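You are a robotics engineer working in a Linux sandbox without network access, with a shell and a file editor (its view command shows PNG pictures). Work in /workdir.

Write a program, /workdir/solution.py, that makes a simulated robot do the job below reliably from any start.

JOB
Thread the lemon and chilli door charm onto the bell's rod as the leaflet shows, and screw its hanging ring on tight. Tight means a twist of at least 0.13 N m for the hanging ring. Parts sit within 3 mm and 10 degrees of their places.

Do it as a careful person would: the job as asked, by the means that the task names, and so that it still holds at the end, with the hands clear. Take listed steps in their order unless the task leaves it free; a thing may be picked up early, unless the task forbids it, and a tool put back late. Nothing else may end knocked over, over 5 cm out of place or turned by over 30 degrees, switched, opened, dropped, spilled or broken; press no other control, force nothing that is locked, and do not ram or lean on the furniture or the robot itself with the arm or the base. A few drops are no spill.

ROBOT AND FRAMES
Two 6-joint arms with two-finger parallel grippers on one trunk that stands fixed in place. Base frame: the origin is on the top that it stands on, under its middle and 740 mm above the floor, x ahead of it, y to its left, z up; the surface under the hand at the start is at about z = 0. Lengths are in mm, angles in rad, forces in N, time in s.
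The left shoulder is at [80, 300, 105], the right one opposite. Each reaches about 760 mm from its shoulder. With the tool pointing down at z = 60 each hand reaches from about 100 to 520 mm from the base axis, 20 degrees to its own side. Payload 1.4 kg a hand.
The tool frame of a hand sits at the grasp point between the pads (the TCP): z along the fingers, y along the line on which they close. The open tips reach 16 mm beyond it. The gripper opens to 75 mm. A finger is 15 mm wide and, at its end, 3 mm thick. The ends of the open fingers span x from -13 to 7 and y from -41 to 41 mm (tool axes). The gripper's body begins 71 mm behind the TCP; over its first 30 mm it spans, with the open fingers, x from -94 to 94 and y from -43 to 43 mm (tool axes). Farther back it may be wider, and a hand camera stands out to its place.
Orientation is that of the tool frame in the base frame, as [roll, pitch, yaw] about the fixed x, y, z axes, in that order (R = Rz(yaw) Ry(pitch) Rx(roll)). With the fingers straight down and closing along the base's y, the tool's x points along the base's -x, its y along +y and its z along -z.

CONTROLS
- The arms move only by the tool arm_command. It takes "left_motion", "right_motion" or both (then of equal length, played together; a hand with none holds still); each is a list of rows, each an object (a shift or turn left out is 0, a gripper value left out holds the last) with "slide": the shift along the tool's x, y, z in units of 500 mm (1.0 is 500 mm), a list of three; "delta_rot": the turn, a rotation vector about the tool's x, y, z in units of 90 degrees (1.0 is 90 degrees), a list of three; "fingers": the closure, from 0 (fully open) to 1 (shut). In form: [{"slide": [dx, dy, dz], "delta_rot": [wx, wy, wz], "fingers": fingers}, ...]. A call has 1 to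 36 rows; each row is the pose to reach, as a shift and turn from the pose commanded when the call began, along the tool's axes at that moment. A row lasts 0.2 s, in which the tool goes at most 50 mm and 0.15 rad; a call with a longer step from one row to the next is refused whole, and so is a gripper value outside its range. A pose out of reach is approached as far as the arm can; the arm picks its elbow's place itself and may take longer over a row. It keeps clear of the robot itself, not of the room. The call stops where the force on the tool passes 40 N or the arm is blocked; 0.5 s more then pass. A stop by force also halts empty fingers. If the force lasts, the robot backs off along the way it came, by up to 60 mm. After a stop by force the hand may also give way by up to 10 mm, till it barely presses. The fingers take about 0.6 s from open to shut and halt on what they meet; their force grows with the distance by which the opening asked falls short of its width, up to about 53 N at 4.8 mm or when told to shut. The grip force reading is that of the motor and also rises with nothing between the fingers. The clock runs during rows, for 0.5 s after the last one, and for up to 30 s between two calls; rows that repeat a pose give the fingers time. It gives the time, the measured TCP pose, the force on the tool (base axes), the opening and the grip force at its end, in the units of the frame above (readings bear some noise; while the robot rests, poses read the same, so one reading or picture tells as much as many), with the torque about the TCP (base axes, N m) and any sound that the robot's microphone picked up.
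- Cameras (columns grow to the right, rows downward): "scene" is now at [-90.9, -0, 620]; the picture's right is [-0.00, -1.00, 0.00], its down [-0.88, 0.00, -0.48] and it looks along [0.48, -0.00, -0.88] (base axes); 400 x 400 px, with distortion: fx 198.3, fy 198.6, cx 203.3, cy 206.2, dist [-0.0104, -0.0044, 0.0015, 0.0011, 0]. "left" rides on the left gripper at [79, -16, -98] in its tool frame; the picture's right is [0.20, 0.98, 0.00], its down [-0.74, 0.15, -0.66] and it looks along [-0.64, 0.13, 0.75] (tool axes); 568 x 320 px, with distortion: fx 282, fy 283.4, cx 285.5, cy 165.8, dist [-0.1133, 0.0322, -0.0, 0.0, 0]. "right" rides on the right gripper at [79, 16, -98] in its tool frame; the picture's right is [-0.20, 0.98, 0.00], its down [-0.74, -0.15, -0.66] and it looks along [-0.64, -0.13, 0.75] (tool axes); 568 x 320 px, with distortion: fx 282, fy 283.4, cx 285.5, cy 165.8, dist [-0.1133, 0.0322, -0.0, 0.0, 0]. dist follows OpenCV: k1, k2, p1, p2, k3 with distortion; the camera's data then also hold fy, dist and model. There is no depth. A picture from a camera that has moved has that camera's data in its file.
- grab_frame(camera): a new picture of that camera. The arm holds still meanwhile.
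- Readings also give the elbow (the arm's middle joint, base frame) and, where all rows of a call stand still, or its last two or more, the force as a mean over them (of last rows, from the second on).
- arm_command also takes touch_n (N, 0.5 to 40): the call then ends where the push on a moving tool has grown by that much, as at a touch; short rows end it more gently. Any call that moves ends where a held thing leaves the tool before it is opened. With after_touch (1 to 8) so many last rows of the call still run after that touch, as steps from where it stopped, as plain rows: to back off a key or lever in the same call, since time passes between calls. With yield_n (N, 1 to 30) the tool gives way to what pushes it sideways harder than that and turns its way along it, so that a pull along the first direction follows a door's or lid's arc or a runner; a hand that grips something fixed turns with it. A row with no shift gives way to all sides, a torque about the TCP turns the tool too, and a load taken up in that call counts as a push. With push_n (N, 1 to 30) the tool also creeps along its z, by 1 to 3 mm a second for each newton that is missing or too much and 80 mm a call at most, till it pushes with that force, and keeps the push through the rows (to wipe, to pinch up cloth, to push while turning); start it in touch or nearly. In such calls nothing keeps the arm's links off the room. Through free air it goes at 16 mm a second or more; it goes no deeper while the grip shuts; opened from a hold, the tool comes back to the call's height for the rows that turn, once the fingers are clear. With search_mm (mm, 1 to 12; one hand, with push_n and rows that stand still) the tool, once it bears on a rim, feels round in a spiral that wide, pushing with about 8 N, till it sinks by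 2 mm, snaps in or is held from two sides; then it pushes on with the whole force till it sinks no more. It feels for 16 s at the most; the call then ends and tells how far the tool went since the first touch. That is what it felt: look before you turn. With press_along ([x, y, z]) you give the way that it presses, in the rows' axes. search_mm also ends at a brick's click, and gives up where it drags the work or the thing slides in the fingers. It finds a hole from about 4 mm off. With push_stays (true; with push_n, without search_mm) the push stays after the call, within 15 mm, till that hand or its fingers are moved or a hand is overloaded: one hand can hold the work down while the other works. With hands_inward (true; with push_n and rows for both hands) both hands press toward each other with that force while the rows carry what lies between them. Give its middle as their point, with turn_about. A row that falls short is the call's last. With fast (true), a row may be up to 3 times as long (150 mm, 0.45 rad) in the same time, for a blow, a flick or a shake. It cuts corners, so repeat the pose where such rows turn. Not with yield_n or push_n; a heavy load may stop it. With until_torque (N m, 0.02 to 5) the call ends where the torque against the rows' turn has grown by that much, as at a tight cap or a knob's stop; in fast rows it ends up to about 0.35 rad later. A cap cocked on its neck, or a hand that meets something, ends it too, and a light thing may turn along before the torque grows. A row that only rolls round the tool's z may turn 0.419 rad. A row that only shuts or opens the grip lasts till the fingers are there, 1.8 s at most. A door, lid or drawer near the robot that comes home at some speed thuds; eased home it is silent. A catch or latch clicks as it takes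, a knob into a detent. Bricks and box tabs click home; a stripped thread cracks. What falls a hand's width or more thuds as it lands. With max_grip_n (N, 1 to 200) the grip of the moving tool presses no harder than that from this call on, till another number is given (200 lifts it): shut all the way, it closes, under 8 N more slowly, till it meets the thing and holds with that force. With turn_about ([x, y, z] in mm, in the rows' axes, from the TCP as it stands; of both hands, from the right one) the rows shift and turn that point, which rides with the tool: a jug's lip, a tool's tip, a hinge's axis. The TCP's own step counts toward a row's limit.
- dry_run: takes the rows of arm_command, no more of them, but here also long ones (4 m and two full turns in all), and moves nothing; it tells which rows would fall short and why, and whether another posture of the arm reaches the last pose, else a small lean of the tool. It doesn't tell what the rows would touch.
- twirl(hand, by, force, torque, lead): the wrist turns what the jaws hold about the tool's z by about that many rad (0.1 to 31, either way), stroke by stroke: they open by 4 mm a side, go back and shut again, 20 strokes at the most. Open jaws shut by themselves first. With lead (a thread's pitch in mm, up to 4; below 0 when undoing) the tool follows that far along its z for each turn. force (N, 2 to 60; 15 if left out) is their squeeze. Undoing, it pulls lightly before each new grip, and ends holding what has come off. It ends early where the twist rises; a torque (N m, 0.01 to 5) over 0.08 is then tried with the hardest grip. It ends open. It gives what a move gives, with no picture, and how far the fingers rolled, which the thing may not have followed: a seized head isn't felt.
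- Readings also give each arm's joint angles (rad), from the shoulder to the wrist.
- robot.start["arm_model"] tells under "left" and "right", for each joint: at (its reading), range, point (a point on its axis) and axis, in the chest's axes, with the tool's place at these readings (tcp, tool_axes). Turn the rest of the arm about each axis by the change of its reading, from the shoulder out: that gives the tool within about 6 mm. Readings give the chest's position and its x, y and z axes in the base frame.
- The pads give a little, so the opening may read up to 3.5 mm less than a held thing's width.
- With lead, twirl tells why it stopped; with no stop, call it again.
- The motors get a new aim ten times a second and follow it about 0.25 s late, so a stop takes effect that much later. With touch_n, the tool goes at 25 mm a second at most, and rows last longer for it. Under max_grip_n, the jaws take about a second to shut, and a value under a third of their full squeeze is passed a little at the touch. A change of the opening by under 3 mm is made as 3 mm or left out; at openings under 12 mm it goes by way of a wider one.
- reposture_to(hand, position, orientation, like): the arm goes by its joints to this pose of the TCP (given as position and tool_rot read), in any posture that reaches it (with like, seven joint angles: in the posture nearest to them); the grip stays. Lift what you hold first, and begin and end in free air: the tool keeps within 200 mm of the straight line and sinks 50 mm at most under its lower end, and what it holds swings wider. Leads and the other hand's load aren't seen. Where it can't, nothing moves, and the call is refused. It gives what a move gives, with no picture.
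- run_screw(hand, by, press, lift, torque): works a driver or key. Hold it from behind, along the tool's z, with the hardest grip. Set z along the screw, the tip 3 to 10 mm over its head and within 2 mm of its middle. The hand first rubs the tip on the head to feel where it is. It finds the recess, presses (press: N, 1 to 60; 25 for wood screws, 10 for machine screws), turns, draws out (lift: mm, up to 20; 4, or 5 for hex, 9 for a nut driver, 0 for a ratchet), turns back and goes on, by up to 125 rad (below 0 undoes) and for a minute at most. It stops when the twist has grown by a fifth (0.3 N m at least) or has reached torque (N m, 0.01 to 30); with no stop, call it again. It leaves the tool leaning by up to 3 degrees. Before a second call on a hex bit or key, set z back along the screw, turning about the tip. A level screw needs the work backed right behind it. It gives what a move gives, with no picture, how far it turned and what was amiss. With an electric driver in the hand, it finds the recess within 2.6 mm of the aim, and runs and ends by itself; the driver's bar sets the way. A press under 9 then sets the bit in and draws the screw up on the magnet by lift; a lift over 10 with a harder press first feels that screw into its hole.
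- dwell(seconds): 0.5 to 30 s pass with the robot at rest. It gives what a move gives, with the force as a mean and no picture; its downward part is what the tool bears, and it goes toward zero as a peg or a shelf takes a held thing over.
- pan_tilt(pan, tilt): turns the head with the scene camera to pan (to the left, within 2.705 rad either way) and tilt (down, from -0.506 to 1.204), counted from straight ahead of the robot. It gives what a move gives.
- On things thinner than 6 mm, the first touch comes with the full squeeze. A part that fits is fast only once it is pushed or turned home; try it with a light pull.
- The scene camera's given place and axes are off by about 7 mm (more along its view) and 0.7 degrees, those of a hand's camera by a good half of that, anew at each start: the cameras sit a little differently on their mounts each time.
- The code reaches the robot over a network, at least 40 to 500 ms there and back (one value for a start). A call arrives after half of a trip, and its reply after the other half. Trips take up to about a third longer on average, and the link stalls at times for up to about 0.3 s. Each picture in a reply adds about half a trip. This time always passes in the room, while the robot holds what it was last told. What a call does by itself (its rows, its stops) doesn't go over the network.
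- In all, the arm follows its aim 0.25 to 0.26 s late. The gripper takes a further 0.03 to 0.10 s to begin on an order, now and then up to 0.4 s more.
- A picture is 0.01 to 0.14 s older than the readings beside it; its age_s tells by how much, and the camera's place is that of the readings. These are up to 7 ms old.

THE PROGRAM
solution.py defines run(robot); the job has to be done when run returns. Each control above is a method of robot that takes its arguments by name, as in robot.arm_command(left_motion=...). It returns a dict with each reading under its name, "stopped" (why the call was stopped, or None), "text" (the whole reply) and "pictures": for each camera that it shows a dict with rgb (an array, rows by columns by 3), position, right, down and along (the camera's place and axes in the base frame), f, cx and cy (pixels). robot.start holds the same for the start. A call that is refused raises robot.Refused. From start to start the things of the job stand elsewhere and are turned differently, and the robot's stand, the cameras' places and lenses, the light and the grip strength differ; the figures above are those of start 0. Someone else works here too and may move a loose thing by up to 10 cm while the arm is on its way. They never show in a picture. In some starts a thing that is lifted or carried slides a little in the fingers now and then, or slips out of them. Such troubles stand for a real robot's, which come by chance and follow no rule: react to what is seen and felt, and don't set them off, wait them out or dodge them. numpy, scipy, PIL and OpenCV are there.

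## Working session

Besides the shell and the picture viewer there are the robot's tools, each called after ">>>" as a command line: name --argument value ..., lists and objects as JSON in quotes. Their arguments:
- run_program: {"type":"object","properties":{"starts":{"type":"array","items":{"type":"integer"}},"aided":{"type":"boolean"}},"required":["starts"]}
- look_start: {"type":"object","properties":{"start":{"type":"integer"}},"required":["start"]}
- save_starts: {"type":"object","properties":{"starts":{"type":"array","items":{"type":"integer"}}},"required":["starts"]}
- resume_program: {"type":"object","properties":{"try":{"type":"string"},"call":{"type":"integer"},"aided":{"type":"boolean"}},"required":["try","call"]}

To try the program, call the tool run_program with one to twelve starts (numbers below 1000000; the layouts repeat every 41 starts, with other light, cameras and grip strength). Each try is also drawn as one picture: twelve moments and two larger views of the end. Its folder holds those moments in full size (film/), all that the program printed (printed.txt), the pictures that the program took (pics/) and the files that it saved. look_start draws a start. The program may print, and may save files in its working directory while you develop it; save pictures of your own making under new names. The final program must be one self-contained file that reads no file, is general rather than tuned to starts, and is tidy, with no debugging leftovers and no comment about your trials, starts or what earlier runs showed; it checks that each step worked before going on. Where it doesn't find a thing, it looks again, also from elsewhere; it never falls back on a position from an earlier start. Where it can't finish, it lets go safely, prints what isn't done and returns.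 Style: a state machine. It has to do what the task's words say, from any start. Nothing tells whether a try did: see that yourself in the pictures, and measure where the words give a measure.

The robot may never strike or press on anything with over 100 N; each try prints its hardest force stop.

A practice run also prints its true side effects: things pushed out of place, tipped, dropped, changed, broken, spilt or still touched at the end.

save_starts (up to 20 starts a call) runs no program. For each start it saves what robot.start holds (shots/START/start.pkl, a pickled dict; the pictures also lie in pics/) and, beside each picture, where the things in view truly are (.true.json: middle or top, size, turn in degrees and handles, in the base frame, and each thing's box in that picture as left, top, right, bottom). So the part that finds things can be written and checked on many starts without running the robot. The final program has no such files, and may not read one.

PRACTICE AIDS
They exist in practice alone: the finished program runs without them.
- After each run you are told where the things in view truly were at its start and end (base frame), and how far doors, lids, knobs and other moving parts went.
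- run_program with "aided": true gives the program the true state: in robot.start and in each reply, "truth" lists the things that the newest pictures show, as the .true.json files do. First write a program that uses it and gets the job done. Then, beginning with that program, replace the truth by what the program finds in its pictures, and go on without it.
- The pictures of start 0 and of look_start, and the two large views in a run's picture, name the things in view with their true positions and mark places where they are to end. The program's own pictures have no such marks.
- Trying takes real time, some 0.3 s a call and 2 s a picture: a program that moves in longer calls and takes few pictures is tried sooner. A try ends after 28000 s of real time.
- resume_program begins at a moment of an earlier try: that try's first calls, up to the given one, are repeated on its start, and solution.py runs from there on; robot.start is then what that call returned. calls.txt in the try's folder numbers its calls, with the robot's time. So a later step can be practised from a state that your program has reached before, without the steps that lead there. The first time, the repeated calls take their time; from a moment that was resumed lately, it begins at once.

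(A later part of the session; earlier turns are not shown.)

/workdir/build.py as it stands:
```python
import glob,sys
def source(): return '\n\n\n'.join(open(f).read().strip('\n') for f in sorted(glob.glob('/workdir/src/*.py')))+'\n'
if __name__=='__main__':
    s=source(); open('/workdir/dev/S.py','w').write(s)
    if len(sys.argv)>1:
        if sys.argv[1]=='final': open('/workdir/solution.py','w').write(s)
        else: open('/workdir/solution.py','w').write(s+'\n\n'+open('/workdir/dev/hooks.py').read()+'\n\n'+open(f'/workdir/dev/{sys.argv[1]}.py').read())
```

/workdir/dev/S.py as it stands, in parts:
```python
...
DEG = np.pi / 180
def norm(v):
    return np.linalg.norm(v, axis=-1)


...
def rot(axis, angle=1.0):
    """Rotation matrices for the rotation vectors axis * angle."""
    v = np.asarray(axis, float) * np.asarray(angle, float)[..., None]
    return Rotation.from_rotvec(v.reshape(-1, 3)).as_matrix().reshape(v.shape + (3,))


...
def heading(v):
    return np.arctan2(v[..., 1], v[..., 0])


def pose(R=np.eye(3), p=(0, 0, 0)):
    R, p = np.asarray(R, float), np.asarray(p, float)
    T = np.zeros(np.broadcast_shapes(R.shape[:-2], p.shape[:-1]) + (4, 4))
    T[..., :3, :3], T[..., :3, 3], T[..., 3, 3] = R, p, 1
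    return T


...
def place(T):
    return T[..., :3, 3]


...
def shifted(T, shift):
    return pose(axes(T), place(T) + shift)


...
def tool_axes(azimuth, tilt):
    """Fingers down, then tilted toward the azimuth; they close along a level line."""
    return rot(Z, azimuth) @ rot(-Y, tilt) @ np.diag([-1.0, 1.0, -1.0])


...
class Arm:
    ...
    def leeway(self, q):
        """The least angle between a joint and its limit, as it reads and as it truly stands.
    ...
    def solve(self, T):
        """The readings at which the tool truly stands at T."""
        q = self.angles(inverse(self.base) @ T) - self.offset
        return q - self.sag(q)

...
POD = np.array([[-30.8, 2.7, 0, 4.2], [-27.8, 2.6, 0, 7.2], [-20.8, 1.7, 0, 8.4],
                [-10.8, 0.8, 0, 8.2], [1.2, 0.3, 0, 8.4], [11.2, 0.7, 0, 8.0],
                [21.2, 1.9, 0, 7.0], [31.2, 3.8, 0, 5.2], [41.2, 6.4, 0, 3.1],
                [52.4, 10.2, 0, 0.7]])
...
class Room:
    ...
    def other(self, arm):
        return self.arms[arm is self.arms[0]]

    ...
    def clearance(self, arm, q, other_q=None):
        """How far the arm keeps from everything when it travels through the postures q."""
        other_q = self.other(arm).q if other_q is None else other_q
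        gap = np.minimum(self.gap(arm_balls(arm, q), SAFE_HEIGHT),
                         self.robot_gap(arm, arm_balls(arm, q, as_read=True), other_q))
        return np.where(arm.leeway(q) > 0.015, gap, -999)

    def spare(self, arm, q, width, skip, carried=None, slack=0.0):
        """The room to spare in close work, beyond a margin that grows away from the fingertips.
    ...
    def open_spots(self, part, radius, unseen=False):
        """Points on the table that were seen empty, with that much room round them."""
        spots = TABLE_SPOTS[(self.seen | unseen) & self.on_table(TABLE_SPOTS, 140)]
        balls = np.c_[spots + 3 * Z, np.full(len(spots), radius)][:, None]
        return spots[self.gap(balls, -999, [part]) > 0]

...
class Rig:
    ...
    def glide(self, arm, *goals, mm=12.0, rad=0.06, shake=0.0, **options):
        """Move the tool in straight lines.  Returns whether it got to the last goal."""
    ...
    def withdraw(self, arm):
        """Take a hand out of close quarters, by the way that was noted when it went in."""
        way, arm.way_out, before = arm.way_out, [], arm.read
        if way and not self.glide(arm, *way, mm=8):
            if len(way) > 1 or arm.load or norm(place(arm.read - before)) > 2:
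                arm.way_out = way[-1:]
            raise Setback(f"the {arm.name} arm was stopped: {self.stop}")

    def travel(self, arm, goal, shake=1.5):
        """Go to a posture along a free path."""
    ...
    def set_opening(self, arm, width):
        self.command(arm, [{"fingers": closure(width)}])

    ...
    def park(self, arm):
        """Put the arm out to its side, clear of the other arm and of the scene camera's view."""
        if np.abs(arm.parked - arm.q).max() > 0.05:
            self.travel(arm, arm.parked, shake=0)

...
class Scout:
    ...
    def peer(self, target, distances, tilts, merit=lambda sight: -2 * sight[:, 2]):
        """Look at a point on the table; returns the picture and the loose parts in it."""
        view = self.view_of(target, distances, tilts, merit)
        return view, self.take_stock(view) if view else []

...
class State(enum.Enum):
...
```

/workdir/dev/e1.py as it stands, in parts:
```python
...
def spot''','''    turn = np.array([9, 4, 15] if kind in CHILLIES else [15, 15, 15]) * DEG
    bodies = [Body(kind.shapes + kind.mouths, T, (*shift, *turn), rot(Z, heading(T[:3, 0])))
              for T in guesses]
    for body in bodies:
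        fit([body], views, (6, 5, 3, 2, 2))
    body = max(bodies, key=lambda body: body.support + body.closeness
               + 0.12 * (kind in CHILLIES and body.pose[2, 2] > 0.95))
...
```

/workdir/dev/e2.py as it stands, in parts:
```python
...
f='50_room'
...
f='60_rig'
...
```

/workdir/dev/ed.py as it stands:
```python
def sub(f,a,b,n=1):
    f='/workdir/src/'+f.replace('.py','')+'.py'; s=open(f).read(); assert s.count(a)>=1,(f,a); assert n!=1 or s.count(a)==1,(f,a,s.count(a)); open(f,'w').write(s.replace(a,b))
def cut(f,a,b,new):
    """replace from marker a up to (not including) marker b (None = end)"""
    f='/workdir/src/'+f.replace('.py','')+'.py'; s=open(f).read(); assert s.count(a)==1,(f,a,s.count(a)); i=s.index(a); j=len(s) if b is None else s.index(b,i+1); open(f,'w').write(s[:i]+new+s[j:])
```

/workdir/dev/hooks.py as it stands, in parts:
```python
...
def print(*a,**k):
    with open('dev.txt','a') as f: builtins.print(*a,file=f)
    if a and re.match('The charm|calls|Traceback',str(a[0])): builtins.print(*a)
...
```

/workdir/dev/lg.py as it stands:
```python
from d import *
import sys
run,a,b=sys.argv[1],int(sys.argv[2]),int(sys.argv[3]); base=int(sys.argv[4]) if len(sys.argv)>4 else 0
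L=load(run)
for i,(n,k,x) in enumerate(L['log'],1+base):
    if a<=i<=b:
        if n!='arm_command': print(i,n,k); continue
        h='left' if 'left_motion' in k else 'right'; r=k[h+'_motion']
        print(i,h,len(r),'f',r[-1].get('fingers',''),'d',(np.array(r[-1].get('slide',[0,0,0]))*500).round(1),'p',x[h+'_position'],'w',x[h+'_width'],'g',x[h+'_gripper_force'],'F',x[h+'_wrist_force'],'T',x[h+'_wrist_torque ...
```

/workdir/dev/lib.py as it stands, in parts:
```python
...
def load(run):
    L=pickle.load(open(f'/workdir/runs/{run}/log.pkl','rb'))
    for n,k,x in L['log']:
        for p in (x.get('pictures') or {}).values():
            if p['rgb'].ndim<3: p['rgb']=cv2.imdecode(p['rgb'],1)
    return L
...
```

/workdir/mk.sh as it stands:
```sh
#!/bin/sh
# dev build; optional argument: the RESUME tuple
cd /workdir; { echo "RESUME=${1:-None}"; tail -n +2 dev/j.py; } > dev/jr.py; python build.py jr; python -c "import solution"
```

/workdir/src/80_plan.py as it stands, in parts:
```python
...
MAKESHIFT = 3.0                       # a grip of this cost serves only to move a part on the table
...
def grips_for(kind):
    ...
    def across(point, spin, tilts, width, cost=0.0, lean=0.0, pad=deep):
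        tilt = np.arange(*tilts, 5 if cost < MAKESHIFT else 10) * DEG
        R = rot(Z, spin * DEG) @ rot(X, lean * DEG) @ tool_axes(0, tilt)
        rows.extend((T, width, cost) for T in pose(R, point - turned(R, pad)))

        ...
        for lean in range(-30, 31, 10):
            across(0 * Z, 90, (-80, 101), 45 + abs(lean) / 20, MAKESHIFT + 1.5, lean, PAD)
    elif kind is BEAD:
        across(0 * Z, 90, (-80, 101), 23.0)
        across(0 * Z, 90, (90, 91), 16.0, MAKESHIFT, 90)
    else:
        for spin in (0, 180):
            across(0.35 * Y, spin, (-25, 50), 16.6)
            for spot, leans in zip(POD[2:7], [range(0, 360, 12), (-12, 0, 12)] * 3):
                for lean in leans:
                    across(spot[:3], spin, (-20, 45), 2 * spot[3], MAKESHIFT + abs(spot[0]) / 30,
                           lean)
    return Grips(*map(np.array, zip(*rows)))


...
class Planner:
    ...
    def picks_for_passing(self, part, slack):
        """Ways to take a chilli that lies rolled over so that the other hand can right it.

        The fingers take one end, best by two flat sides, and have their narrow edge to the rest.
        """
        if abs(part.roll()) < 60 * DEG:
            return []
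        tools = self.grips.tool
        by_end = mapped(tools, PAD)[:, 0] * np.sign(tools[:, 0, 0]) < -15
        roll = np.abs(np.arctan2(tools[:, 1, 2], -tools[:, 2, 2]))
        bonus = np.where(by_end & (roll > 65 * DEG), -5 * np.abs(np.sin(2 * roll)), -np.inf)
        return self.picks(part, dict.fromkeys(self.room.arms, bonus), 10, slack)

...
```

View /workdir/runs/044_start324/film.png

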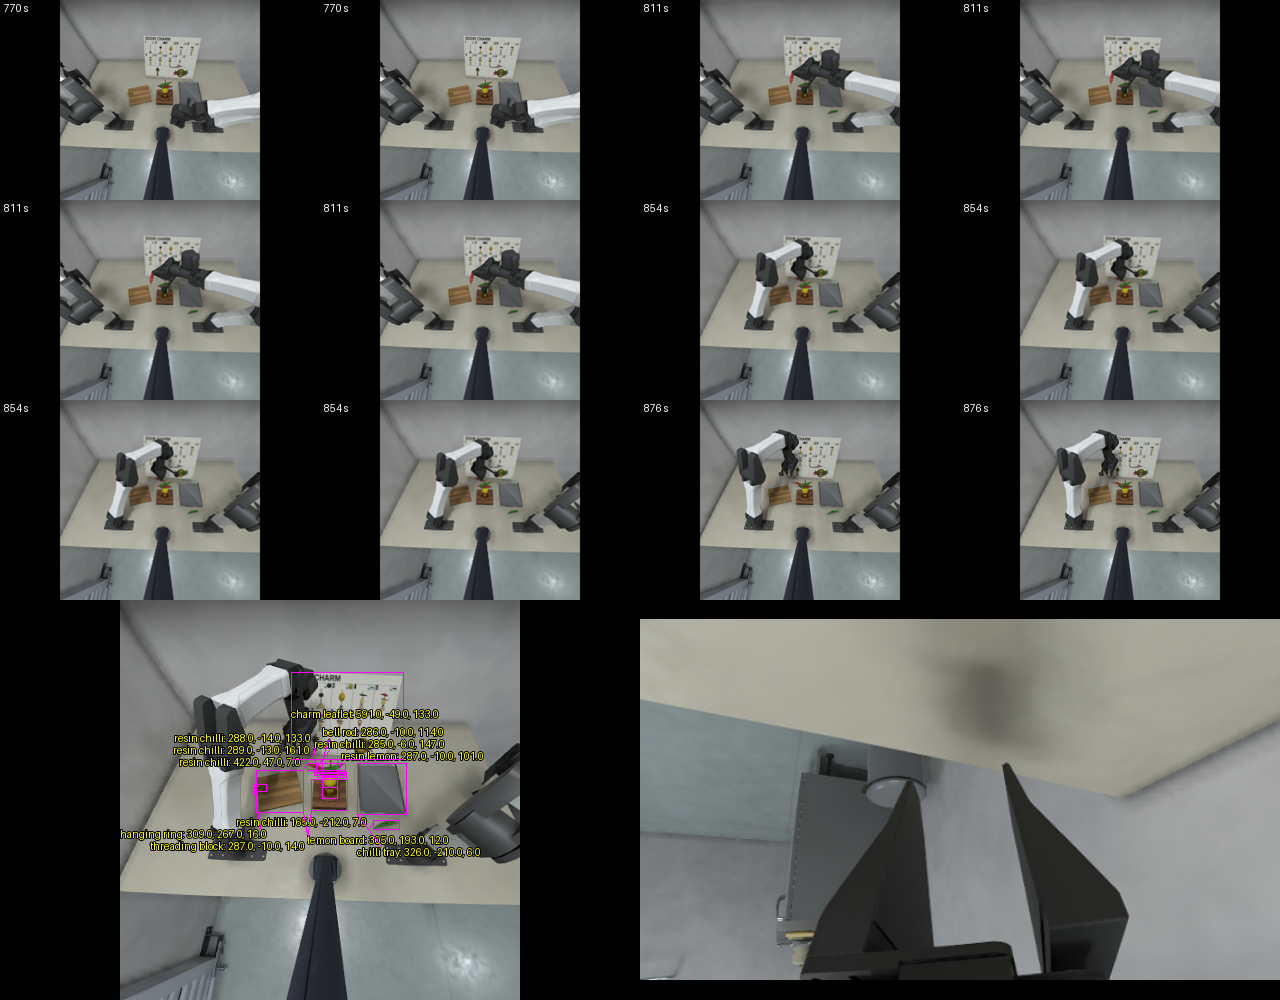

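```bash
cd /workdir && cd dev && python - <<'E'
from ed import *
sub('80_plan.py','''            for spot, leans in zip(POD[2:7], [range(0, 360, 12), (-12, 0, 12)] * 3):
                for lean in leans:
                    across(spot[:3], spin, (-20, 45), 2 * spot[3], MAKESHIFT + abs(spot[0]) / 30,
                           lean)
''','''            for k in range(2, 7):
                bend = heading(POD[k + 1] - POD[k - 1]) / DEG
                for lean in (-12, 0, 12) if k % 2 else range(0, 360, 12):
                    across(POD[k, :3], spin + bend, (-20, 45), 2 * POD[k, 3],
                           MAKESHIFT + abs(POD[k, 0]) / 30, lean)
''')
sub('80_plan.py','''        bonus = np.where(by_end & (roll > 65 * DEG), -5 * np.abs(np.sin(2 * roll)), -np.inf)
''','''        firmness = self.grips.width / 2 - 5 * np.abs(np.sin(2 * roll))
        bonus = np.where(by_end & (roll > 65 * DEG), firmness, -np.inf)
''')
E
cd ..; grep -n "find\|lay_down" runs/042_start324/dev.txt | sed -n 6,40p | cut -c1-150; grep -n "find" runs/043_start324/dev.txt | cut -c1-150; ./mk.sh "('042_start324',429,429)"
```

```text
39:  579 #208 find [20s cpu 1] red c [ 367. -211.   11.] err [-3.5 -1.8  0.1] tilt 0/0 yaw 2 0.90 right az-93 t20 r-0 w17+16
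67:  729 #291 find [18s cpu 3] red c [226. -37.  28.] err [0.5 0.3 0.7] tilt 172/180 yaw -1 0.85 right az-42 t0 r20 w17+16
69:  773 #305 lay_down [20s cpu 0] 
70:  785 #312 find [12s cpu 4] red c [143. -75.   8.] err [2.3 1.8 0.5] tilt 177/180 yaw -1 0.90 right az-16 t-0 r-21 w17+5
72:  821 #324 lay_down FAILED r w16.1 F[ 0.6  6.8 -0.2] q[ 1.5   0.29  1.83  1.34  1.53 -1.66] 
77:  843 #333 lay_down [20s cpu 0] 
78:  857 #339 find [13s cpu 3] red c [148. -74.   8.] err [0.5 0.4 0.6] tilt 180/180 yaw -2 0.90 right az0 t0 r-12 w17+16
80:  896 #353 lay_down [14s cpu 0] 
81:  907 #358 find [11s cpu 5] red c [144. -67.   8.] err [-1.  -0.9  0.7] tilt 178/180 yaw -1 0.87 right az16 t-1 r-14 w17+16
83:  944 #371 lay_down [15s cpu 0] 
84:  956 #376 find [13s cpu 3] red c [142. -73.   7.] err [-1.  -1.1  0.5] tilt 178/180 yaw -1 0.89 right az28 t-0 r-22 w17+5
86:  993 #390 lay_down [17s cpu 0] 
87: 1003 #395 find [10s cpu 2] red c [141. -84.   8.] err [1.9 1.  0.7] tilt 174/180 yaw -1 0.91 right az152 t0 r-18 w17+6
89: 1043 #409 lay_down [18s cpu 0] 
90: 1056 #415 find [13s cpu 3] red c [142. -73.   8.] err [-0.3  1.   0.5] tilt 176/180 yaw -1 0.90 right az30 t-0 r-20 w17+6
92: 1093 #429 lay_down [14s cpu 0] 
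93: 1108 #435 find [15s cpu 6] red c [146. -80.   9.] err [-0.1 -0.6  1.3] tilt 133/135 yaw 0 0.91 right az30 t-2 r-25 w17+10
95: 1146 #448 lay_down [15s cpu 0] 
96: 1160 #454 find [14s cpu 5] red c [144. -76.  10.] err [-0.4  0.7  2.1] tilt 67/68 yaw 2 0.91 right az32 t9 r-31 w17+10
98: 1199 #468 lay_down [15s cpu 0] 
99: 1213 #473 find [14s cpu 2] red c [145. -78.   8.] err [ 0.1 -0.5  0.5] tilt 0/0 yaw 2 0.89 left az-93 t30 r-0 w17+16
107: 1317 #513 find [27s cpu 8] green [ 163. -212.    8.] err [-1.6  0.2  0.5] tilt 0/0 yaw 2 0.86 right az105 t15 r-0 w17+16
109: 1362 #527 lay_down [18s cpu 0] 
110: 1372 #531 find [10s cpu 1] green [ 145. -118.    8.] err [-0.  -0.1  0.5] tilt 0/0 yaw 2 0.89 right az151 t25 r-0 w17+16
117: 1453 #561 find [23s cpu 7] hangi [307. 267.  17.] err [-2.   0.4  1.2] tilt 104/100 yaw -0 0.82 left az-94 t1 r1 w30+16
1:  785 #312 find [12s cpu 3] red c [143. -75.   8.] err [2.4 1.6 0.6] tilt 178/180 yaw -1 0.90 right az-16 t-1 r-22 w17+5
5:  832 #330 find [12s cpu 3] red c [142. -73.   8.] err [-0.3 -0.2  0.5] tilt 180/180 yaw -1 0.92 right az29 t0 r-12 w17+16
9:  879 #348 find [11s cpu 4] red c [142. -77.   8.] err [-1.4 -2.1  0.6] tilt 178/180 yaw -1 0.92 right az26 t-1 r-23 w17+5
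13:  926 #368 find [10s cpu 2] red c [139. -79.   8.] err [1.4 1.1 0.9] tilt 178/180 yaw -1 0.91 right az133 t11 r-14 w17+10
17:  975 #387 find [10s cpu 3] red c [145. -78.   8.] err [ 0.4 -0.3  0.6] tilt 178/180 yaw -1 0.92 right az69 t-0 r-14 w17+16
21: 1028 #407 find [14s cpu 5] red c [144. -77.   8.] err [ 0.2 -0.2  0.6] tilt 177/180 yaw -1 0.88 right az180 t10 r21 w17+5
25: 1053 #417 find [10s cpu 4] red c [146. -75.   8.] err [2.2 1.8 0.7] tilt 177/180 yaw -1 0.91 right az180 t10 r21 w17+5
29: 1107 #437 find [12s cpu 3] red c [142. -84.   8.] err [ 0.7 -0.3  0.6] tilt 175/180 yaw -1 0.89 right az46 t10 r17 w17+6
33: 1155 #456 find [11s cpu 3] red c [141. -85.   8.] err [ 0.8 -1.4  0.6] tilt 177/180 yaw -1 0.90 right az32 t-0 r15 w17+16
37: 1204 #474 find [12s cpu 2] red c [143. -89.   8.] err [ 0.2 -1.8  0.7] tilt 175/180 yaw -1 0.88 right az48 t11 r16 w17+6
41: 1250 #492 find [12s cpu 4] red c [141. -86.   8.] err [ 0.4 -0.5  0.7] tilt 176/180 yaw -1 0.88 right az31 t1 r16 w17+10
45: 1297 #510 find [11s cpu 2] red c [140. -87.   8.] err [ 1.1 -1.7  0.7] tilt 172/180 yaw -1 0.89 right az47 t10 r20 w17+5
49: 1343 #528 find [11s cpu 3] red c [137. -79.   9.] err [ 0.5 -0.2  1. ] tilt 138/135 yaw -1 0.92 right az31 t2 r18 w17+16
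53: 1398 #549 find [13s cpu 3] red c [145. -68.   8.] err [1.8 1.4 1.3] tilt 147/180 yaw -1 0.85 right az164 t2 r15 w17+16
57: 1452 #569 find [16s cpu 5] red c [144. -80.   8.] err [ 1.8 -0.   0.6] tilt 179/180 yaw -1 0.91 right az138 t1 r24 w17+5
61: 1504 #588 find [12s cpu 3] red c [141. -83.   8.] err [0.3 0.1 0.7] tilt 177/180 yaw -1 0.91 right az62 t1 r15 w17+16
65: 1550 #606 find [11s cpu 3] red c [139. -83.   8.] err [1.3 0.5 0.7] tilt 175/180 yaw -1 0.89 right az68 t1 r17 w17+10
69: 1597 #624 find [12s cpu 4] red c [142. -88.   8.] err [-0.3 -1.6  0.6] tilt 176/180 yaw -1 0.87 right az30 t0 r16 w17+10
73: 1640 #640 find FAILED 
76: 1655 #647 find [15s cpu 4] red c [143. -76.   8.] err [2.4 2.8 0.6] tilt 178/180 yaw -2 0.90 right az162 t1 r22 w17+5
80: 1682 #659 find [11s cpu 5] red c [143. -78.   8.] err [1.5 1.1 0.7] tilt 179/180 yaw -1 0.90 right az-18 t-1 r-13 w17+16
84: 1738 #679 find [14s cpu 4] red c [144. -74.   8.] err [ 0.1 -0.2  0.5] tilt 177/180 yaw -1 0.87 right az14 t-0 r-9 w17+16
88: 1789 #698 find [12s cpu 4] red c [139. -75.   8.] err [ 0.6 -0.   1.2] tilt 178/180 yaw -1 0.93 right az69 t2 r-12 w17+16
92: 1836 #716 find [11s cpu 5] red c [142. -78.   8.] err [-0.8 -0.9  0.7] tilt 179/180 yaw -1 0.86 right az-1 t-1 r-12 w17+16
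96: 1886 #735 find [13s cpu 4] red c [142. -80.   8.] err [-0.3 -0.4  0.5] tilt 179/180 yaw -1 0.93 right az71 t-0 r-11 w17+16
```

>>> resume_program --try "042_start324" --call 429 --aided true

```text
start 324: the program ran to its end; ended at 1223 s after 52 calls; force stops 0; side effects: none; picture: runs/045_start324/film.png
truly, at the start (base frame, mm): coal bead middle [387.0, 91.0, 10.0], turned 177.0 degrees; resin lemon middle [299.0, 128.0, 35.0], turned -94.0 degrees; resin chilli middle [165.0, -212.0, 7.0], turned 103.0 degrees; resin chilli middle [371.0, -209.0, 11.0], turned -95.0 degrees; resin chilli middle [246.0, -228.0, 11.0], turned -73.0 degrees; resin chilli middle [328.0, -209.0, 11.0], turned -86.0 degrees; resin chilli middle [410.0, -211.0, 11.0], turned 94.0 degrees; hanging ring middle [309.0, 267.0, 16.0], turned -4.0 degrees; chilli tray middle [326.0, -210.0, 6.0], turned -90.0 degrees; lemon board middle [305.0, 193.0, 12.0], turned -74.0 degrees; charm leaflet middle [591.0, -49.0, 133.0], turned -94.0 degrees; bell rod middle [286.0, -10.0, 114.0], turned -90.0 degrees; threading block middle [286.0, -10.0, 14.0], turned -90.0 degrees
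truly, at the end (base frame, mm): resin lemon middle [287.0, -10.0, 101.0], turned 165.0 degrees; resin chilli middle [165.0, -212.0, 7.0], turned 103.0 degrees; resin chilli middle [418.0, 42.0, 7.0], turned 59.0 degrees; resin chilli middle [289.0, -13.0, 161.0], turned -74.0 degrees; resin chilli middle [285.0, -6.0, 147.0], turned 82.0 degrees; resin chilli middle [288.0, -14.0, 133.0], turned -89.0 degrees; hanging ring middle [309.0, 267.0, 16.0], turned -4.0 degrees; bell rod middle [286.0, -10.0, 114.0], turned -89.0 degrees; lemon board middle [305.0, 193.0, 12.0], turned -74.0 degrees; threading block middle [287.0, -10.0, 14.0], turned -90.0 degrees; charm leaflet middle [591.0, -49.0, 133.0], turned -94.0 degrees; chilli tray middle [326.0, -210.0, 6.0], turned -90.0 degrees
calls 52 t 1222.4 real 148 cpu 9
```

```bash
cd /workdir && cat runs/045_start324/dev.txt
```

```text
 1107 #437 find [13s cpu 1] red c [140. -69.   7.] err [-0.2  0.9  0.5] tilt 177/180 yaw -1 0.85 right az-151 t-20 r-3 w17+16
 1121 #442 pick FAILED r w33.0 F[1.1 0.2 0.4] q[ 1.86 -0.29  2.57  0.6   1.9  -1.83] 
PICK: the right hand was stopped on its way down
 1123 #443 recover [2s cpu 0] 
 1135 #451 find [12s cpu 1] red c [142. -68.   8.] err [2.4 2.5 0.7] tilt 179/180 yaw -0 0.86 right az15 t9 r-0 w14+16
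 1155 #458 pick [20s cpu 0] 
 1155 #459 check_grasp [0s cpu 0] w 13.3 red c [132. -76.  66.] err [0.7 0.1 2.4] tilt 177/178 yaw -2
 1188 #469 pass_over [33s cpu 2] w 16.4 red c [256.  44. 265.] err [ 3.  -3.8  0.9] tilt 86/82 yaw 1
   grasp support red chilli 0.55
 1188 #470 check_grasp [0s cpu 0] w 16.4 red c [259.  45. 267.] err [ 5.8 -2.6  2.8] tilt 86/82 yaw -0
 1212 #477 lay_down [24s cpu 1] 
 1222 #481 find [11s cpu 2] red c [418.  43.   8.] err [0.3 0.7 0.5] tilt 0/0 yaw 2 0.90 left az-119 t30 r-0 w17+16
calls 52 t 1222.4 real 148 cpu 9
```

```bash
cd /workdir/dev && python lg.py 045_start324 7 14 | cut -c1-420; cd ..; ./mk.sh "('042_start324',448,448)"
```

```text
7 dry_run {'left_motion': [{'slide': [np.float64(0.0022510775683333576), np.float64(-0.1636910250905109), np.float64(0.013007858060493078)], 'delta_rot': [np.float64(0.1175464455866197), np.float64(0.03018129350462289), np.float64(0.29439668383247974)], 'fingers': 0.5626666666666666}, {'slide': [np.float64(0.05286893976535339), np.float64(-0.3340400961636053), np.float64(0.00596802758258022)], 'delta_rot': [np.float6
8 dry_run {'right_motion': [{'slide': [np.float64(-0.012064579817044603), np.float64(0.033718915574291144), np.float64(0.007834878612473374)], 'delta_rot': [np.float64(0.0011759074673245275), np.float64(0.03836932823956924), np.float64(-0.12839207427151486)], 'fingers': 0.5626666666666666}, {'slide': [np.float64(-0.022994571676893144), np.float64(0.06591458316162317), np.float64(0.01398272196751583)], 'delta_rot': [n
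9 right 18 f  d [ -9.5  89.2 -20.2] p [90.8, -84.5, 115.8] w 33.0 g 0.0 F [0.4, 0.9, 0.1] T [-0.06, 0.08, -0.03]  
10 right 18 f  d [-31.9  -4.8  23.6] p [64.4, -65.1, 91.3] w 33.0 g 0.0 F [-0.1, -0.6, -0.9] T [-0.01, 0.0, -0.03]  
11 right 1 f 0.5626666666666666 d [0 0 0] p [64.4, -65.1, 91.3] w 33.0 g 0.0 F [-0.8, -0.5, -0.7] T [-0.02, 0.03, 0.01]  
12 grab_frame {'camera': 'right'}
13 right 19 f  d [ 0.6  3.  66. ] p [81.6, -44.4, 38.3] w 33.0 g 0.1 F [1.1, 0.2, 0.4] T [0.01, -0.05, -0.04]  
14 right 9 f  d [  0.6  -5.2 -57.1] p [66.0, -60.9, 88.2] w 33.0 g 0.1 F [-0.7, -1.6, 0.8] T [-0.05, 0.02, -0.01]  
```

>>> resume_program --try "042_start324" --call 448 --aided true

```text
start 324: the program ran to its end; ended at 1268 s after 40 calls; force stops 0; side effects: none; picture: runs/046_start324/film.png
truly, at the start (base frame, mm): coal bead middle [387.0, 91.0, 10.0], turned 177.0 degrees; resin lemon middle [299.0, 128.0, 35.0], turned -94.0 degrees; resin chilli middle [165.0, -212.0, 7.0], turned 103.0 degrees; resin chilli middle [371.0, -209.0, 11.0], turned -95.0 degrees; resin chilli middle [246.0, -228.0, 11.0], turned -73.0 degrees; resin chilli middle [328.0, -209.0, 11.0], turned -86.0 degrees; resin chilli middle [410.0, -211.0, 11.0], turned 94.0 degrees; hanging ring middle [309.0, 267.0, 16.0], turned -4.0 degrees; chilli tray middle [326.0, -210.0, 6.0], turned -90.0 degrees; lemon board middle [305.0, 193.0, 12.0], turned -74.0 degrees; charm leaflet middle [591.0, -49.0, 133.0], turned -94.0 degrees; bell rod middle [286.0, -10.0, 114.0], turned -90.0 degrees; threading block middle [286.0, -10.0, 14.0], turned -90.0 degrees
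truly, at the end (base frame, mm): coal bead middle [286.0, -9.0, 68.0], turned -126.0 degrees; resin lemon middle [287.0, -10.0, 101.0], turned 165.0 degrees; resin chilli middle [165.0, -212.0, 7.0], turned 103.0 degrees; resin chilli middle [137.0, -78.0, 7.0], turned -165.0 degrees; resin chilli middle [289.0, -13.0, 161.0], turned -74.0 degrees; resin chilli middle [285.0, -6.0, 147.0], turned 82.0 degrees; resin chilli middle [288.0, -14.0, 133.0], turned -89.0 degrees; hanging ring middle [309.0, 267.0, 16.0], turned -4.0 degrees; bell rod middle [286.0, -10.0, 114.0], turned -89.0 degrees; threading block middle [287.0, -10.0, 14.0], turned -90.0 degrees; chilli tray middle [326.0, -210.0, 6.0], turned -90.0 degrees; lemon board middle [305.0, 193.0, 12.0], turned -74.0 degrees; charm leaflet middle [591.0, -49.0, 133.0], turned -94.0 degrees
calls 40 t 1267.3 real 135 cpu 6
```

```bash
cd /workdir && cat runs/046_start324/dev.txt
```

```text
 1160 #455 find [13s cpu 2] red c [151. -97.   8.] err [ 0.4 -0.8  0.7] tilt 178/180 yaw -1 0.90 right az-156 t-11 r-2 w17+16
 1181 #462 pick [22s cpu 0] 
 1181 #463 check_grasp [0s cpu 0] w 15.9 red c [143. -97.  69.] err [2.  3.  4.6] tilt 176/179 yaw -1
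 1215 #472 pass_over [33s cpu 1] w 15.1 red c [217. 113. 278.] err [-1.3 -1.9  3.5] tilt 75/73 yaw -4
 1215 #473 check_grasp [0s cpu 0] w 15.1 red c [220. 113. 273.] err [ 1.7 -2.  -1.4] tilt 72/73 yaw 0
 1243 #481 lay_down [28s cpu 1] 
 1267 #488 find [24s cpu 1] red c [136. -80.   8.] err [-0.8 -1.6  0.5] tilt 0/0 yaw 1 0.90 left az16 t25 r0 w17+16
calls 40 t 1267.3 real 135 cpu 6
```

```bash
cd /workdir/dev && python - <<'E'
from w2 import *
L=load('045_start324')
for i in (6,7,12):
    n,k,x=L['log'][i]; print({a:b for a,b in x.items() if 'reach' in a or 'short' in a or a in('stopped',)}, x.get('text','')[-400:])
E
cat > x.py <<'E'
def _cal(s=job,f=job.calibrate):
    r=f(); s.count=2; return r
job.calibrate=_cal
def _cg(s=job,f=job.check_grasp):
    r=f()
    if r is not State.LINE_UP: return r
    s.rounds=getattr(s,'rounds',0)+1; s.setbacks=0
    if s.rounds>7: return State.DONE
    arm=s.reach.arm; rig=s.rig; rng=rig.rng; room=s.room
    spots=room.open_spots(arm.load,60); spots=spots[(spots[:,0]>150)&(spots[:,0]<480)&(abs(spots[:,1])<420)]
    n=6000; p=spots[rng.integers(len(spots),size=n)]+rng.uniform(45,130,(n,1))*Z
    R=tool_axes(heading(p-arm.point[0])+rng.uniform(-1.2,1.2,n),rng.uniform(.7,1.5,n))@rot(Z,rng.uniform(-2,2,n)); T=pose(R,p); P=T@arm.grasp
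    q=arm.solve(T); qa=arm.solve(shifted(T,70*Z)); ok=(arm.leeway(q)>.1)&(arm.leeway(qa)>.1)&(P[:,2,2]<rng.uniform(-.1,.5))&(abs(P[:,2,0])<.6)
    i=np.flatnonzero(ok); i=i[np.argsort(p[i,2])]; rig.park(room.other(arm))
    i=next(k for k in i if room.spare(arm,q[k][None],40,[])[0]>5 and room.clearance(arm,qa[k][None])[0]>13)
    rig.travel(arm,qa[i]); rig.glide(arm,T[i]); arm.way_out=[shifted(T[i],70*Z)]; rig.set_opening(arm,40); s.last_seen=p[i]*[1,1,0]; arm.load=None; room.seen[:]=False; rig.withdraw(arm)
    print('   RELEASED',p[i].round(),round(np.arctan2(P[i,2,1],P[i,2,2])/DEG))
    s.scout.peer(s.last_seen,(270,340),(-10,25))
    return State.FIND
job.check_grasp=_cg
def _search(kind,near,s=job,f=job.scout.search):
    parts=f(kind,near)
    return [min(parts,key=lambda p:norm(place(p.pose)-near))]
job.scout.search=_search
E
cd ..; ./mk.sh
```

```text
{'stopped': None, 'left hand would fall short': 'row 6, 7, 8, 9, 10 (row 6: the arm would meet the other arm; short by 11.0 mm and 0.052 rad; no clear posture reaches the last pose from here; it does with the tool turned by [0.262, -0.454, -0.035] rad about the base axes)'} left hand would fall short: row 6, 7, 8, 9, 10 (row 6: the arm would meet the other arm; short by 11.0 mm and 0.052 rad; no clear posture reaches the last pose from here; it does with the tool turned by [0.262, -0.454, -0.035] rad about the base axes)
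{'stopped': None, 'every row is in reach': ''} every row is in reach
{'stopped': None, 'right hand out of reach, approached as far as the arm can': "row 9 (row 9: the arm would meet the robot's body; short by 5.0 mm and 0.0 rad)"} 
```

>>> run_program --starts '[328,329,330,331,332,333]' --aided true

```text
start 328: the program ran to its end; ended at 432 s after 157 calls; force stops 0; side effects: charm chilli1 is still touched; picture: runs/047_start328/film.png
truly, at the start (base frame, mm): coal bead middle [378.0, 241.0, 10.0], turned 75.0 degrees; resin lemon middle [250.0, 259.0, 35.0], turned 50.0 degrees; resin chilli middle [192.0, -208.0, 11.0], turned -84.0 degrees; resin chilli middle [321.0, -209.0, 11.0], turned -95.0 degrees; resin chilli middle [133.0, -206.0, 7.0], turned -76.0 degrees; resin chilli middle [278.0, -209.0, 11.0], turned -86.0 degrees; resin chilli middle [360.0, -211.0, 11.0], turned 94.0 degrees; hanging ring middle [338.0, 200.0, 8.0], turned 179.0 degrees; chilli tray middle [276.0, -210.0, 6.0], turned -90.0 degrees; lemon board middle [246.0, 190.0, 12.0], turned -90.0 degrees; charm leaflet middle [529.0, 34.0, 133.0], turned -86.0 degrees; bell rod middle [236.0, -10.0, 114.0], turned -90.0 degrees; threading block middle [236.0, -10.0, 14.0], turned -90.0 degrees
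truly, at the end (base frame, mm): coal bead middle [378.0, 241.0, 10.0], turned 75.0 degrees; resin lemon middle [250.0, 259.0, 35.0], turned 50.0 degrees; resin chilli middle [81.0, 479.0, 65.0], turned -3.0 degrees; resin chilli middle [322.0, -209.0, 11.0], turned -95.0 degrees; resin chilli middle [133.0, -206.0, 7.0], turned -76.0 degrees; resin chilli middle [280.0, -208.0, 11.0], turned -86.0 degrees; resin chilli middle [480.0, -530.0, 7.0], turned -109.0 degrees; hanging ring middle [338.0, 200.0, 8.0], turned 179.0 degrees; chilli tray middle [278.0, -210.0, 6.0], turned -90.0 degrees; lemon board middle [246.0, 190.0, 12.0], turned -90.0 degrees
Traceback (most recent call last):
  File "solution.py", line 2838, in run
    try: f(r)
         ~^^^
  File "solution.py", line 2958, in run
    if not RESUME: job=Job(robot); job.rig.first=robot.start; exec(open('/workdir/dev/x.py').read() if os.path.exists('/workdir/dev/x.py') else '',dict(globals(),job=job)); return job.run()
                                                                                                                                                                                    ~~~~~~~^^
  File "solution.py", line 2547, in run
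    state = getattr(self, state.name.lower())()
  File "<string>", line 15, in _cg
StopIteration

calls 157 t 431.4 real 489 cpu 36

start 329: the program ran to its end; ended at 1091 s after 354 calls; force stops 0; side effects: charm chilli1 is still touched; picture: runs/047_start329/film.png
truly, at the start (base frame, mm): coal bead middle [340.0, 339.0, 18.0], turned -5.0 degrees; resin lemon middle [277.0, 304.0, 35.0], turned 74.0 degrees; resin chilli middle [242.0, -108.0, 11.0], turned -84.0 degrees; resin chilli middle [371.0, -109.0, 11.0], turned -95.0 degrees; resin chilli middle [173.0, -214.0, 7.0], turned -61.0 degrees; resin chilli middle [328.0, -109.0, 11.0], turned -86.0 degrees; resin chilli middle [410.0, -111.0, 11.0], turned 94.0 degrees; hanging ring middle [252.0, 211.0, 16.0], turned 88.0 degrees; lemon board middle [273.0, 294.0, 12.0], turned -92.0 degrees; chilli tray middle [326.0, -110.0, 6.0], turned -90.0 degrees; charm leaflet middle [604.0, 154.0, 133.0], turned -88.0 degrees; bell rod middle [286.0, 90.0, 114.0], turned -90.0 degrees; threading block middle [286.0, 90.0, 14.0], turned -90.0 degrees
truly, at the end (base frame, mm): coal bead middle [340.0, 339.0, 18.0], turned -5.0 degrees; resin lemon middle [277.0, 304.0, 35.0], turned 74.0 degrees; resin chilli middle [343.0, -336.0, 67.0], turned 158.0 degrees; resin chilli middle [371.0, -109.0, 11.0], turned -95.0 degrees; resin chilli middle [472.0, -207.0, 8.0], turned -9.0 degrees; resin chilli middle [328.0, -109.0, 11.0], turned -86.0 degrees; resin chilli middle [696.0, -460.0, 7.0], turned 38.0 degrees; hanging ring middle [252.0, 211.0, 16.0], turned 88.0 degrees; chilli tray middle [326.0, -110.0, 6.0], turned -90.0 degrees; lemon board middle [273.0, 294.0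, 12.0], turned -92.0 degrees; bell rod middle [286.0, 90.0, 114.0], turned -90.0 degrees; threading block middle [286.0, 90.0, 14.0], turned -90.0 degrees
calls 354 t 1089.8 real 1136 cpu 67

start 330: the program ran to its end; ended at 246 s after 82 calls; force stops 0; side effects: charm chilli5 is still touched; picture: runs/047_start330/film.png
truly, at the start (base frame, mm): coal bead middle [312.0, 365.0, 18.0], turned -23.0 degrees; resin lemon middle [179.0, 467.0, 24.0], turned 15.0 degrees; resin chilli middle [121.0, -115.0, 7.0], turned -128.0 degrees; resin chilli middle [321.0, -109.0, 11.0], turned -95.0 degrees; resin chilli middle [231.0, -111.0, 11.0], turned 86.0 degrees; resin chilli middle [278.0, -109.0, 11.0], turned -86.0 degrees; resin chilli middle [360.0, -111.0, 11.0], turned 94.0 degrees; hanging ring middle [189.0, 207.0, 15.0], turned 62.0 degrees; lemon board middle [246.0, 290.0, 12.0], turned -90.0 degrees; charm leaflet middle [527.0, 126.0, 133.0], turned -92.0 degrees; chilli tray middle [276.0, -110.0, 6.0], turned -90.0 degrees; bell rod middle [236.0, 90.0, 114.0], turned -90.0 degrees; threading block middle [236.0, 90.0, 14.0], turned -90.0 degrees
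truly, at the end (base frame, mm): resin lemon middle [179.0, 467.0, 24.0], turned 15.0 degrees; resin chilli middle [121.0, -115.0, 7.0], turned -128.0 degrees; resin chilli middle [321.0, -109.0, 11.0], turned -95.0 degrees; resin chilli middle [219.0, -138.0, 11.0], turned 86.0 degrees; resin chilli middle [278.0, -109.0, 11.0], turned -86.0 degrees; resin chilli middle [102.0, 59.0, 65.0], turned -91.0 degrees; hanging ring middle [189.0, 207.0, 15.0], turned 62.0 degrees; bell rod middle [236.0, 90.0, 114.0], turned -90.0 degrees; threading block middle [236.0, 90.0, 14.0], turned -90.0 degrees; chilli tray middle [276.0, -110.0, 6.0], turned -90.0 degrees; lemon board middle [246.0, 290.0, 12.0], turned -90.0 degrees; charm leaflet middle [527.0, 126.0, 133.0], turned -92.0 degrees
Traceback (most recent call last):
  File "solution.py", line 2838, in run
    try: f(r)
         ~^^^
  File "solution.py", line 2958, in run
    if not RESUME: job=Job(robot); job.rig.first=robot.start; exec(open('/workdir/dev/x.py').read() if os.path.exists('/workdir/dev/x.py') else '',dict(globals(),job=job)); return job.run()
                                                                                                                                                                                    ~~~~~~~^^
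  File "solution.py", line 2547, in run
    state = getattr(self, state.name.lower())()
  File "<string>", line 11, in _cg
  File "numpy/random/_generator.pyx", line 677, in numpy.random._generator.Generator.integers
  File "numpy/random/_bounded_integers.pyx", line 1334, in numpy.random._bounded_integers._rand_int64
ValueError: high <= 0

calls 82 t 245.1 real 261 cpu 29

start 331: the program ran to its end; ended at 1673 s after 496 calls; force stops 0; side effects: charm chilli1 is still touched; picture: runs/047_start331/film.png
truly, at the start (base frame, mm): coal bead middle [32.0, 125.0, 18.0], turned 58.0 degrees; resin lemon middle [158.0, 153.0, 35.0], turned 145.0 degrees; resin chilli middle [306.0, -270.0, 7.0], turned -52.0 degrees; resin chilli middle [445.0, -133.0, 11.0], turned -50.0 degrees; resin chilli middle [384.0, -198.0, 11.0], turned 131.0 degrees; resin chilli middle [415.0, -163.0, 11.0], turned -41.0 degrees; resin chilli middle [475.0, -107.0, 11.0], turned 139.0 degrees; hanging ring middle [122.0, 43.0, 16.0], turned -15.0 degrees; chilli tray middle [414.0, -165.0, 6.0], turned -45.0 degrees; charm leaflet middle [508.0, 118.0, 133.0], turned -40.0 degrees; bell rod middle [245.0, -52.0, 114.0], turned -45.0 degrees; threading block middle [245.0, -52.0, 14.0], turned -45.0 degrees; lemon board middle [110.0, 96.0, 12.0], turned -45.0 degrees
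truly, at the end (base frame, mm): coal bead middle [32.0, 125.0, 18.0], turned 58.0 degrees; resin lemon middle [134.0, 86.0, 31.0], turned 159.0 degrees; resin chilli middle [180.0, -161.0, 66.0], turned -89.0 degrees; hanging ring middle [122.0, 43.0, 16.0], turned -15.0 degrees; bell rod middle [245.0, -52.0, 114.0], turned -45.0 degrees; threading block middle [245.0, -52.0, 14.0], turned -45.0 degrees; chilli tray middle [414.0, -165.0, 6.0], turned -45.0 degrees; lemon board middle [110.0, 96.0, 12.0], turned -45.0 degrees; charm leaflet middle [508.0, 118.0, 133.0], turned -40.0 degrees
calls 496 t 1672.9 real 1858 cpu 227

start 332: the program ran to its end; ended at 1163 s after 417 calls; force stops 0; side effects: charm chilli3 is still touched; picture: runs/047_start332/film.png
truly, at the start (base frame, mm): coal bead middle [374.0, 258.0, 18.0], turned -134.0 degrees; resin lemon middle [244.0, 307.0, 35.0], turned 73.0 degrees; resin chilli middle [242.0, -158.0, 11.0], turned -84.0 degrees; resin chilli middle [371.0, -159.0, 11.0], turned -95.0 degrees; resin chilli middle [281.0, -161.0, 11.0], turned 86.0 degrees; resin chilli middle [328.0, -159.0, 11.0], turned -86.0 degrees; resin chilli middle [410.0, -161.0, 11.0], turned 94.0 degrees; hanging ring middle [241.0, 229.0, 9.0], turned -169.0 degrees; lemon board middle [322.0, 263.0, 12.0], turned -73.0 degrees; chilli tray middle [326.0, -160.0, 6.0], turned -90.0 degrees; charm leaflet middle [564.0, 99.0, 133.0], turned -90.0 degrees; bell rod middle [286.0, 40.0, 114.0], turned -90.0 degrees; threading block middle [286.0, 40.0, 14.0], turned -90.0 degrees
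truly, at the end (base frame, mm): coal bead middle [374.0, 258.0, 18.0], turned -134.0 degrees; resin lemon middle [244.0, 307.0, 35.0], turned 73.0 degrees; resin chilli middle [99.0, -400.0, 7.0], turned -109.0 degrees; resin chilli middle [371.0, -158.0, 11.0], turned -95.0 degrees; resin chilli middle [215.0, -316.0, 66.0], turned 135.0 degrees; resin chilli middle [329.0, -159.0, 11.0], turned -72.0 degrees; resin chilli middle [341.0, -392.0, 10.0], turned -157.0 degrees; hanging ring middle [241.0, 229.0, 9.0], turned -169.0 degrees; chilli tray middle [326.0, -160.0, 6.0], turned -90.0 degrees; lemon board middle [322.0, 263.0, 12.0], turned -73.0 degrees; bell rod middle [286.0, 40.0, 114.0], turned -90.0 degrees; threading block middle [286.0, 40.0, 14.0], turned -90.0 degrees
calls 417 t 1162.6 real 1225 cpu 93

start 333: the program ran to its end; ended at 282 s after 109 calls; force stops 0; side effects: charm chilli5 is still touched; picture: runs/047_start333/film.png
truly, at the start (base frame, mm): coal bead middle [246.0, 227.0, 18.0], turned 173.0 degrees; resin lemon middle [230.0, 484.0, 22.0], turned 169.0 degrees; resin chilli middle [192.0, -108.0, 11.0], turned -84.0 degrees; resin chilli middle [321.0, -109.0, 11.0], turned -95.0 degrees; resin chilli middle [123.0, -204.0, 7.0], turned -104.0 degrees; resin chilli middle [278.0, -109.0, 11.0], turned -86.0 degrees; resin chilli middle [360.0, -111.0, 11.0], turned 94.0 degrees; hanging ring middle [177.0, 245.0, 13.0], turned 62.0 degrees; lemon board middle [257.0, 289.0, 12.0], turned -95.0 degrees; chilli tray middle [276.0, -110.0, 6.0], turned -90.0 degrees; bell rod middle [236.0, 90.0, 114.0], turned -90.0 degrees; threading block middle [236.0, 90.0, 14.0], turned -90.0 degrees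; charm leaflet middle [548.0, 39.0, 133.0], turned -89.0 degrees
truly, at the end (base frame, mm): coal bead middle [246.0, 227.0, 18.0], turned 173.0 degrees; resin lemon middle [230.0, 484.0, 22.0], turned 169.0 degrees; resin chilli middle [192.0, -108.0, 11.0], turned -84.0 degrees; resin chilli middle [321.0, -109.0, 11.0], turned -95.0 degrees; resin chilli middle [123.0, -204.0, 7.0], turned -104.0 degrees; resin chilli middle [278.0, -109.0, 11.0], turned -86.0 degrees; resin chilli middle [456.0, -371.0, 65.0], turned 89.0 degrees; hanging ring middle [177.0, 245.0, 13.0], turned 62.0 degrees; lemon board middle [257.0, 289.0, 12.0], turned -95.0 degrees; chilli tray middle [276.0, -110.0, 6.0], turned -90.0 degrees; charm leaflet middle [548.0, 39.0, 133.0], turned -89.0 degrees; bell rod middle [236.0, 90.0, 114.0], turned -90.0 degrees; threading block middle [236.0, 90.0, 14.0], turned -90.0 degrees
Traceback (most recent call last):
  File "solution.py", line 2838, in run
    try: f(r)
         ~^^^
  File "solution.py", line 2958, in run
    if not RESUME: job=Job(robot); job.rig.first=robot.start; exec(open('/workdir/dev/x.py').read() if os.path.exists('/workdir/dev/x.py') else '',dict(globals(),job=job)); return job.run()
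                                                                                                                                                                                    ~~~~~~~^^
  File "solution.py", line 2547, in run
    state = getattr(self, state.name.lower())()
  File "<string>", line 15, in _cg
StopIteration

calls 109 t 281.8 real 307 cpu 25
```

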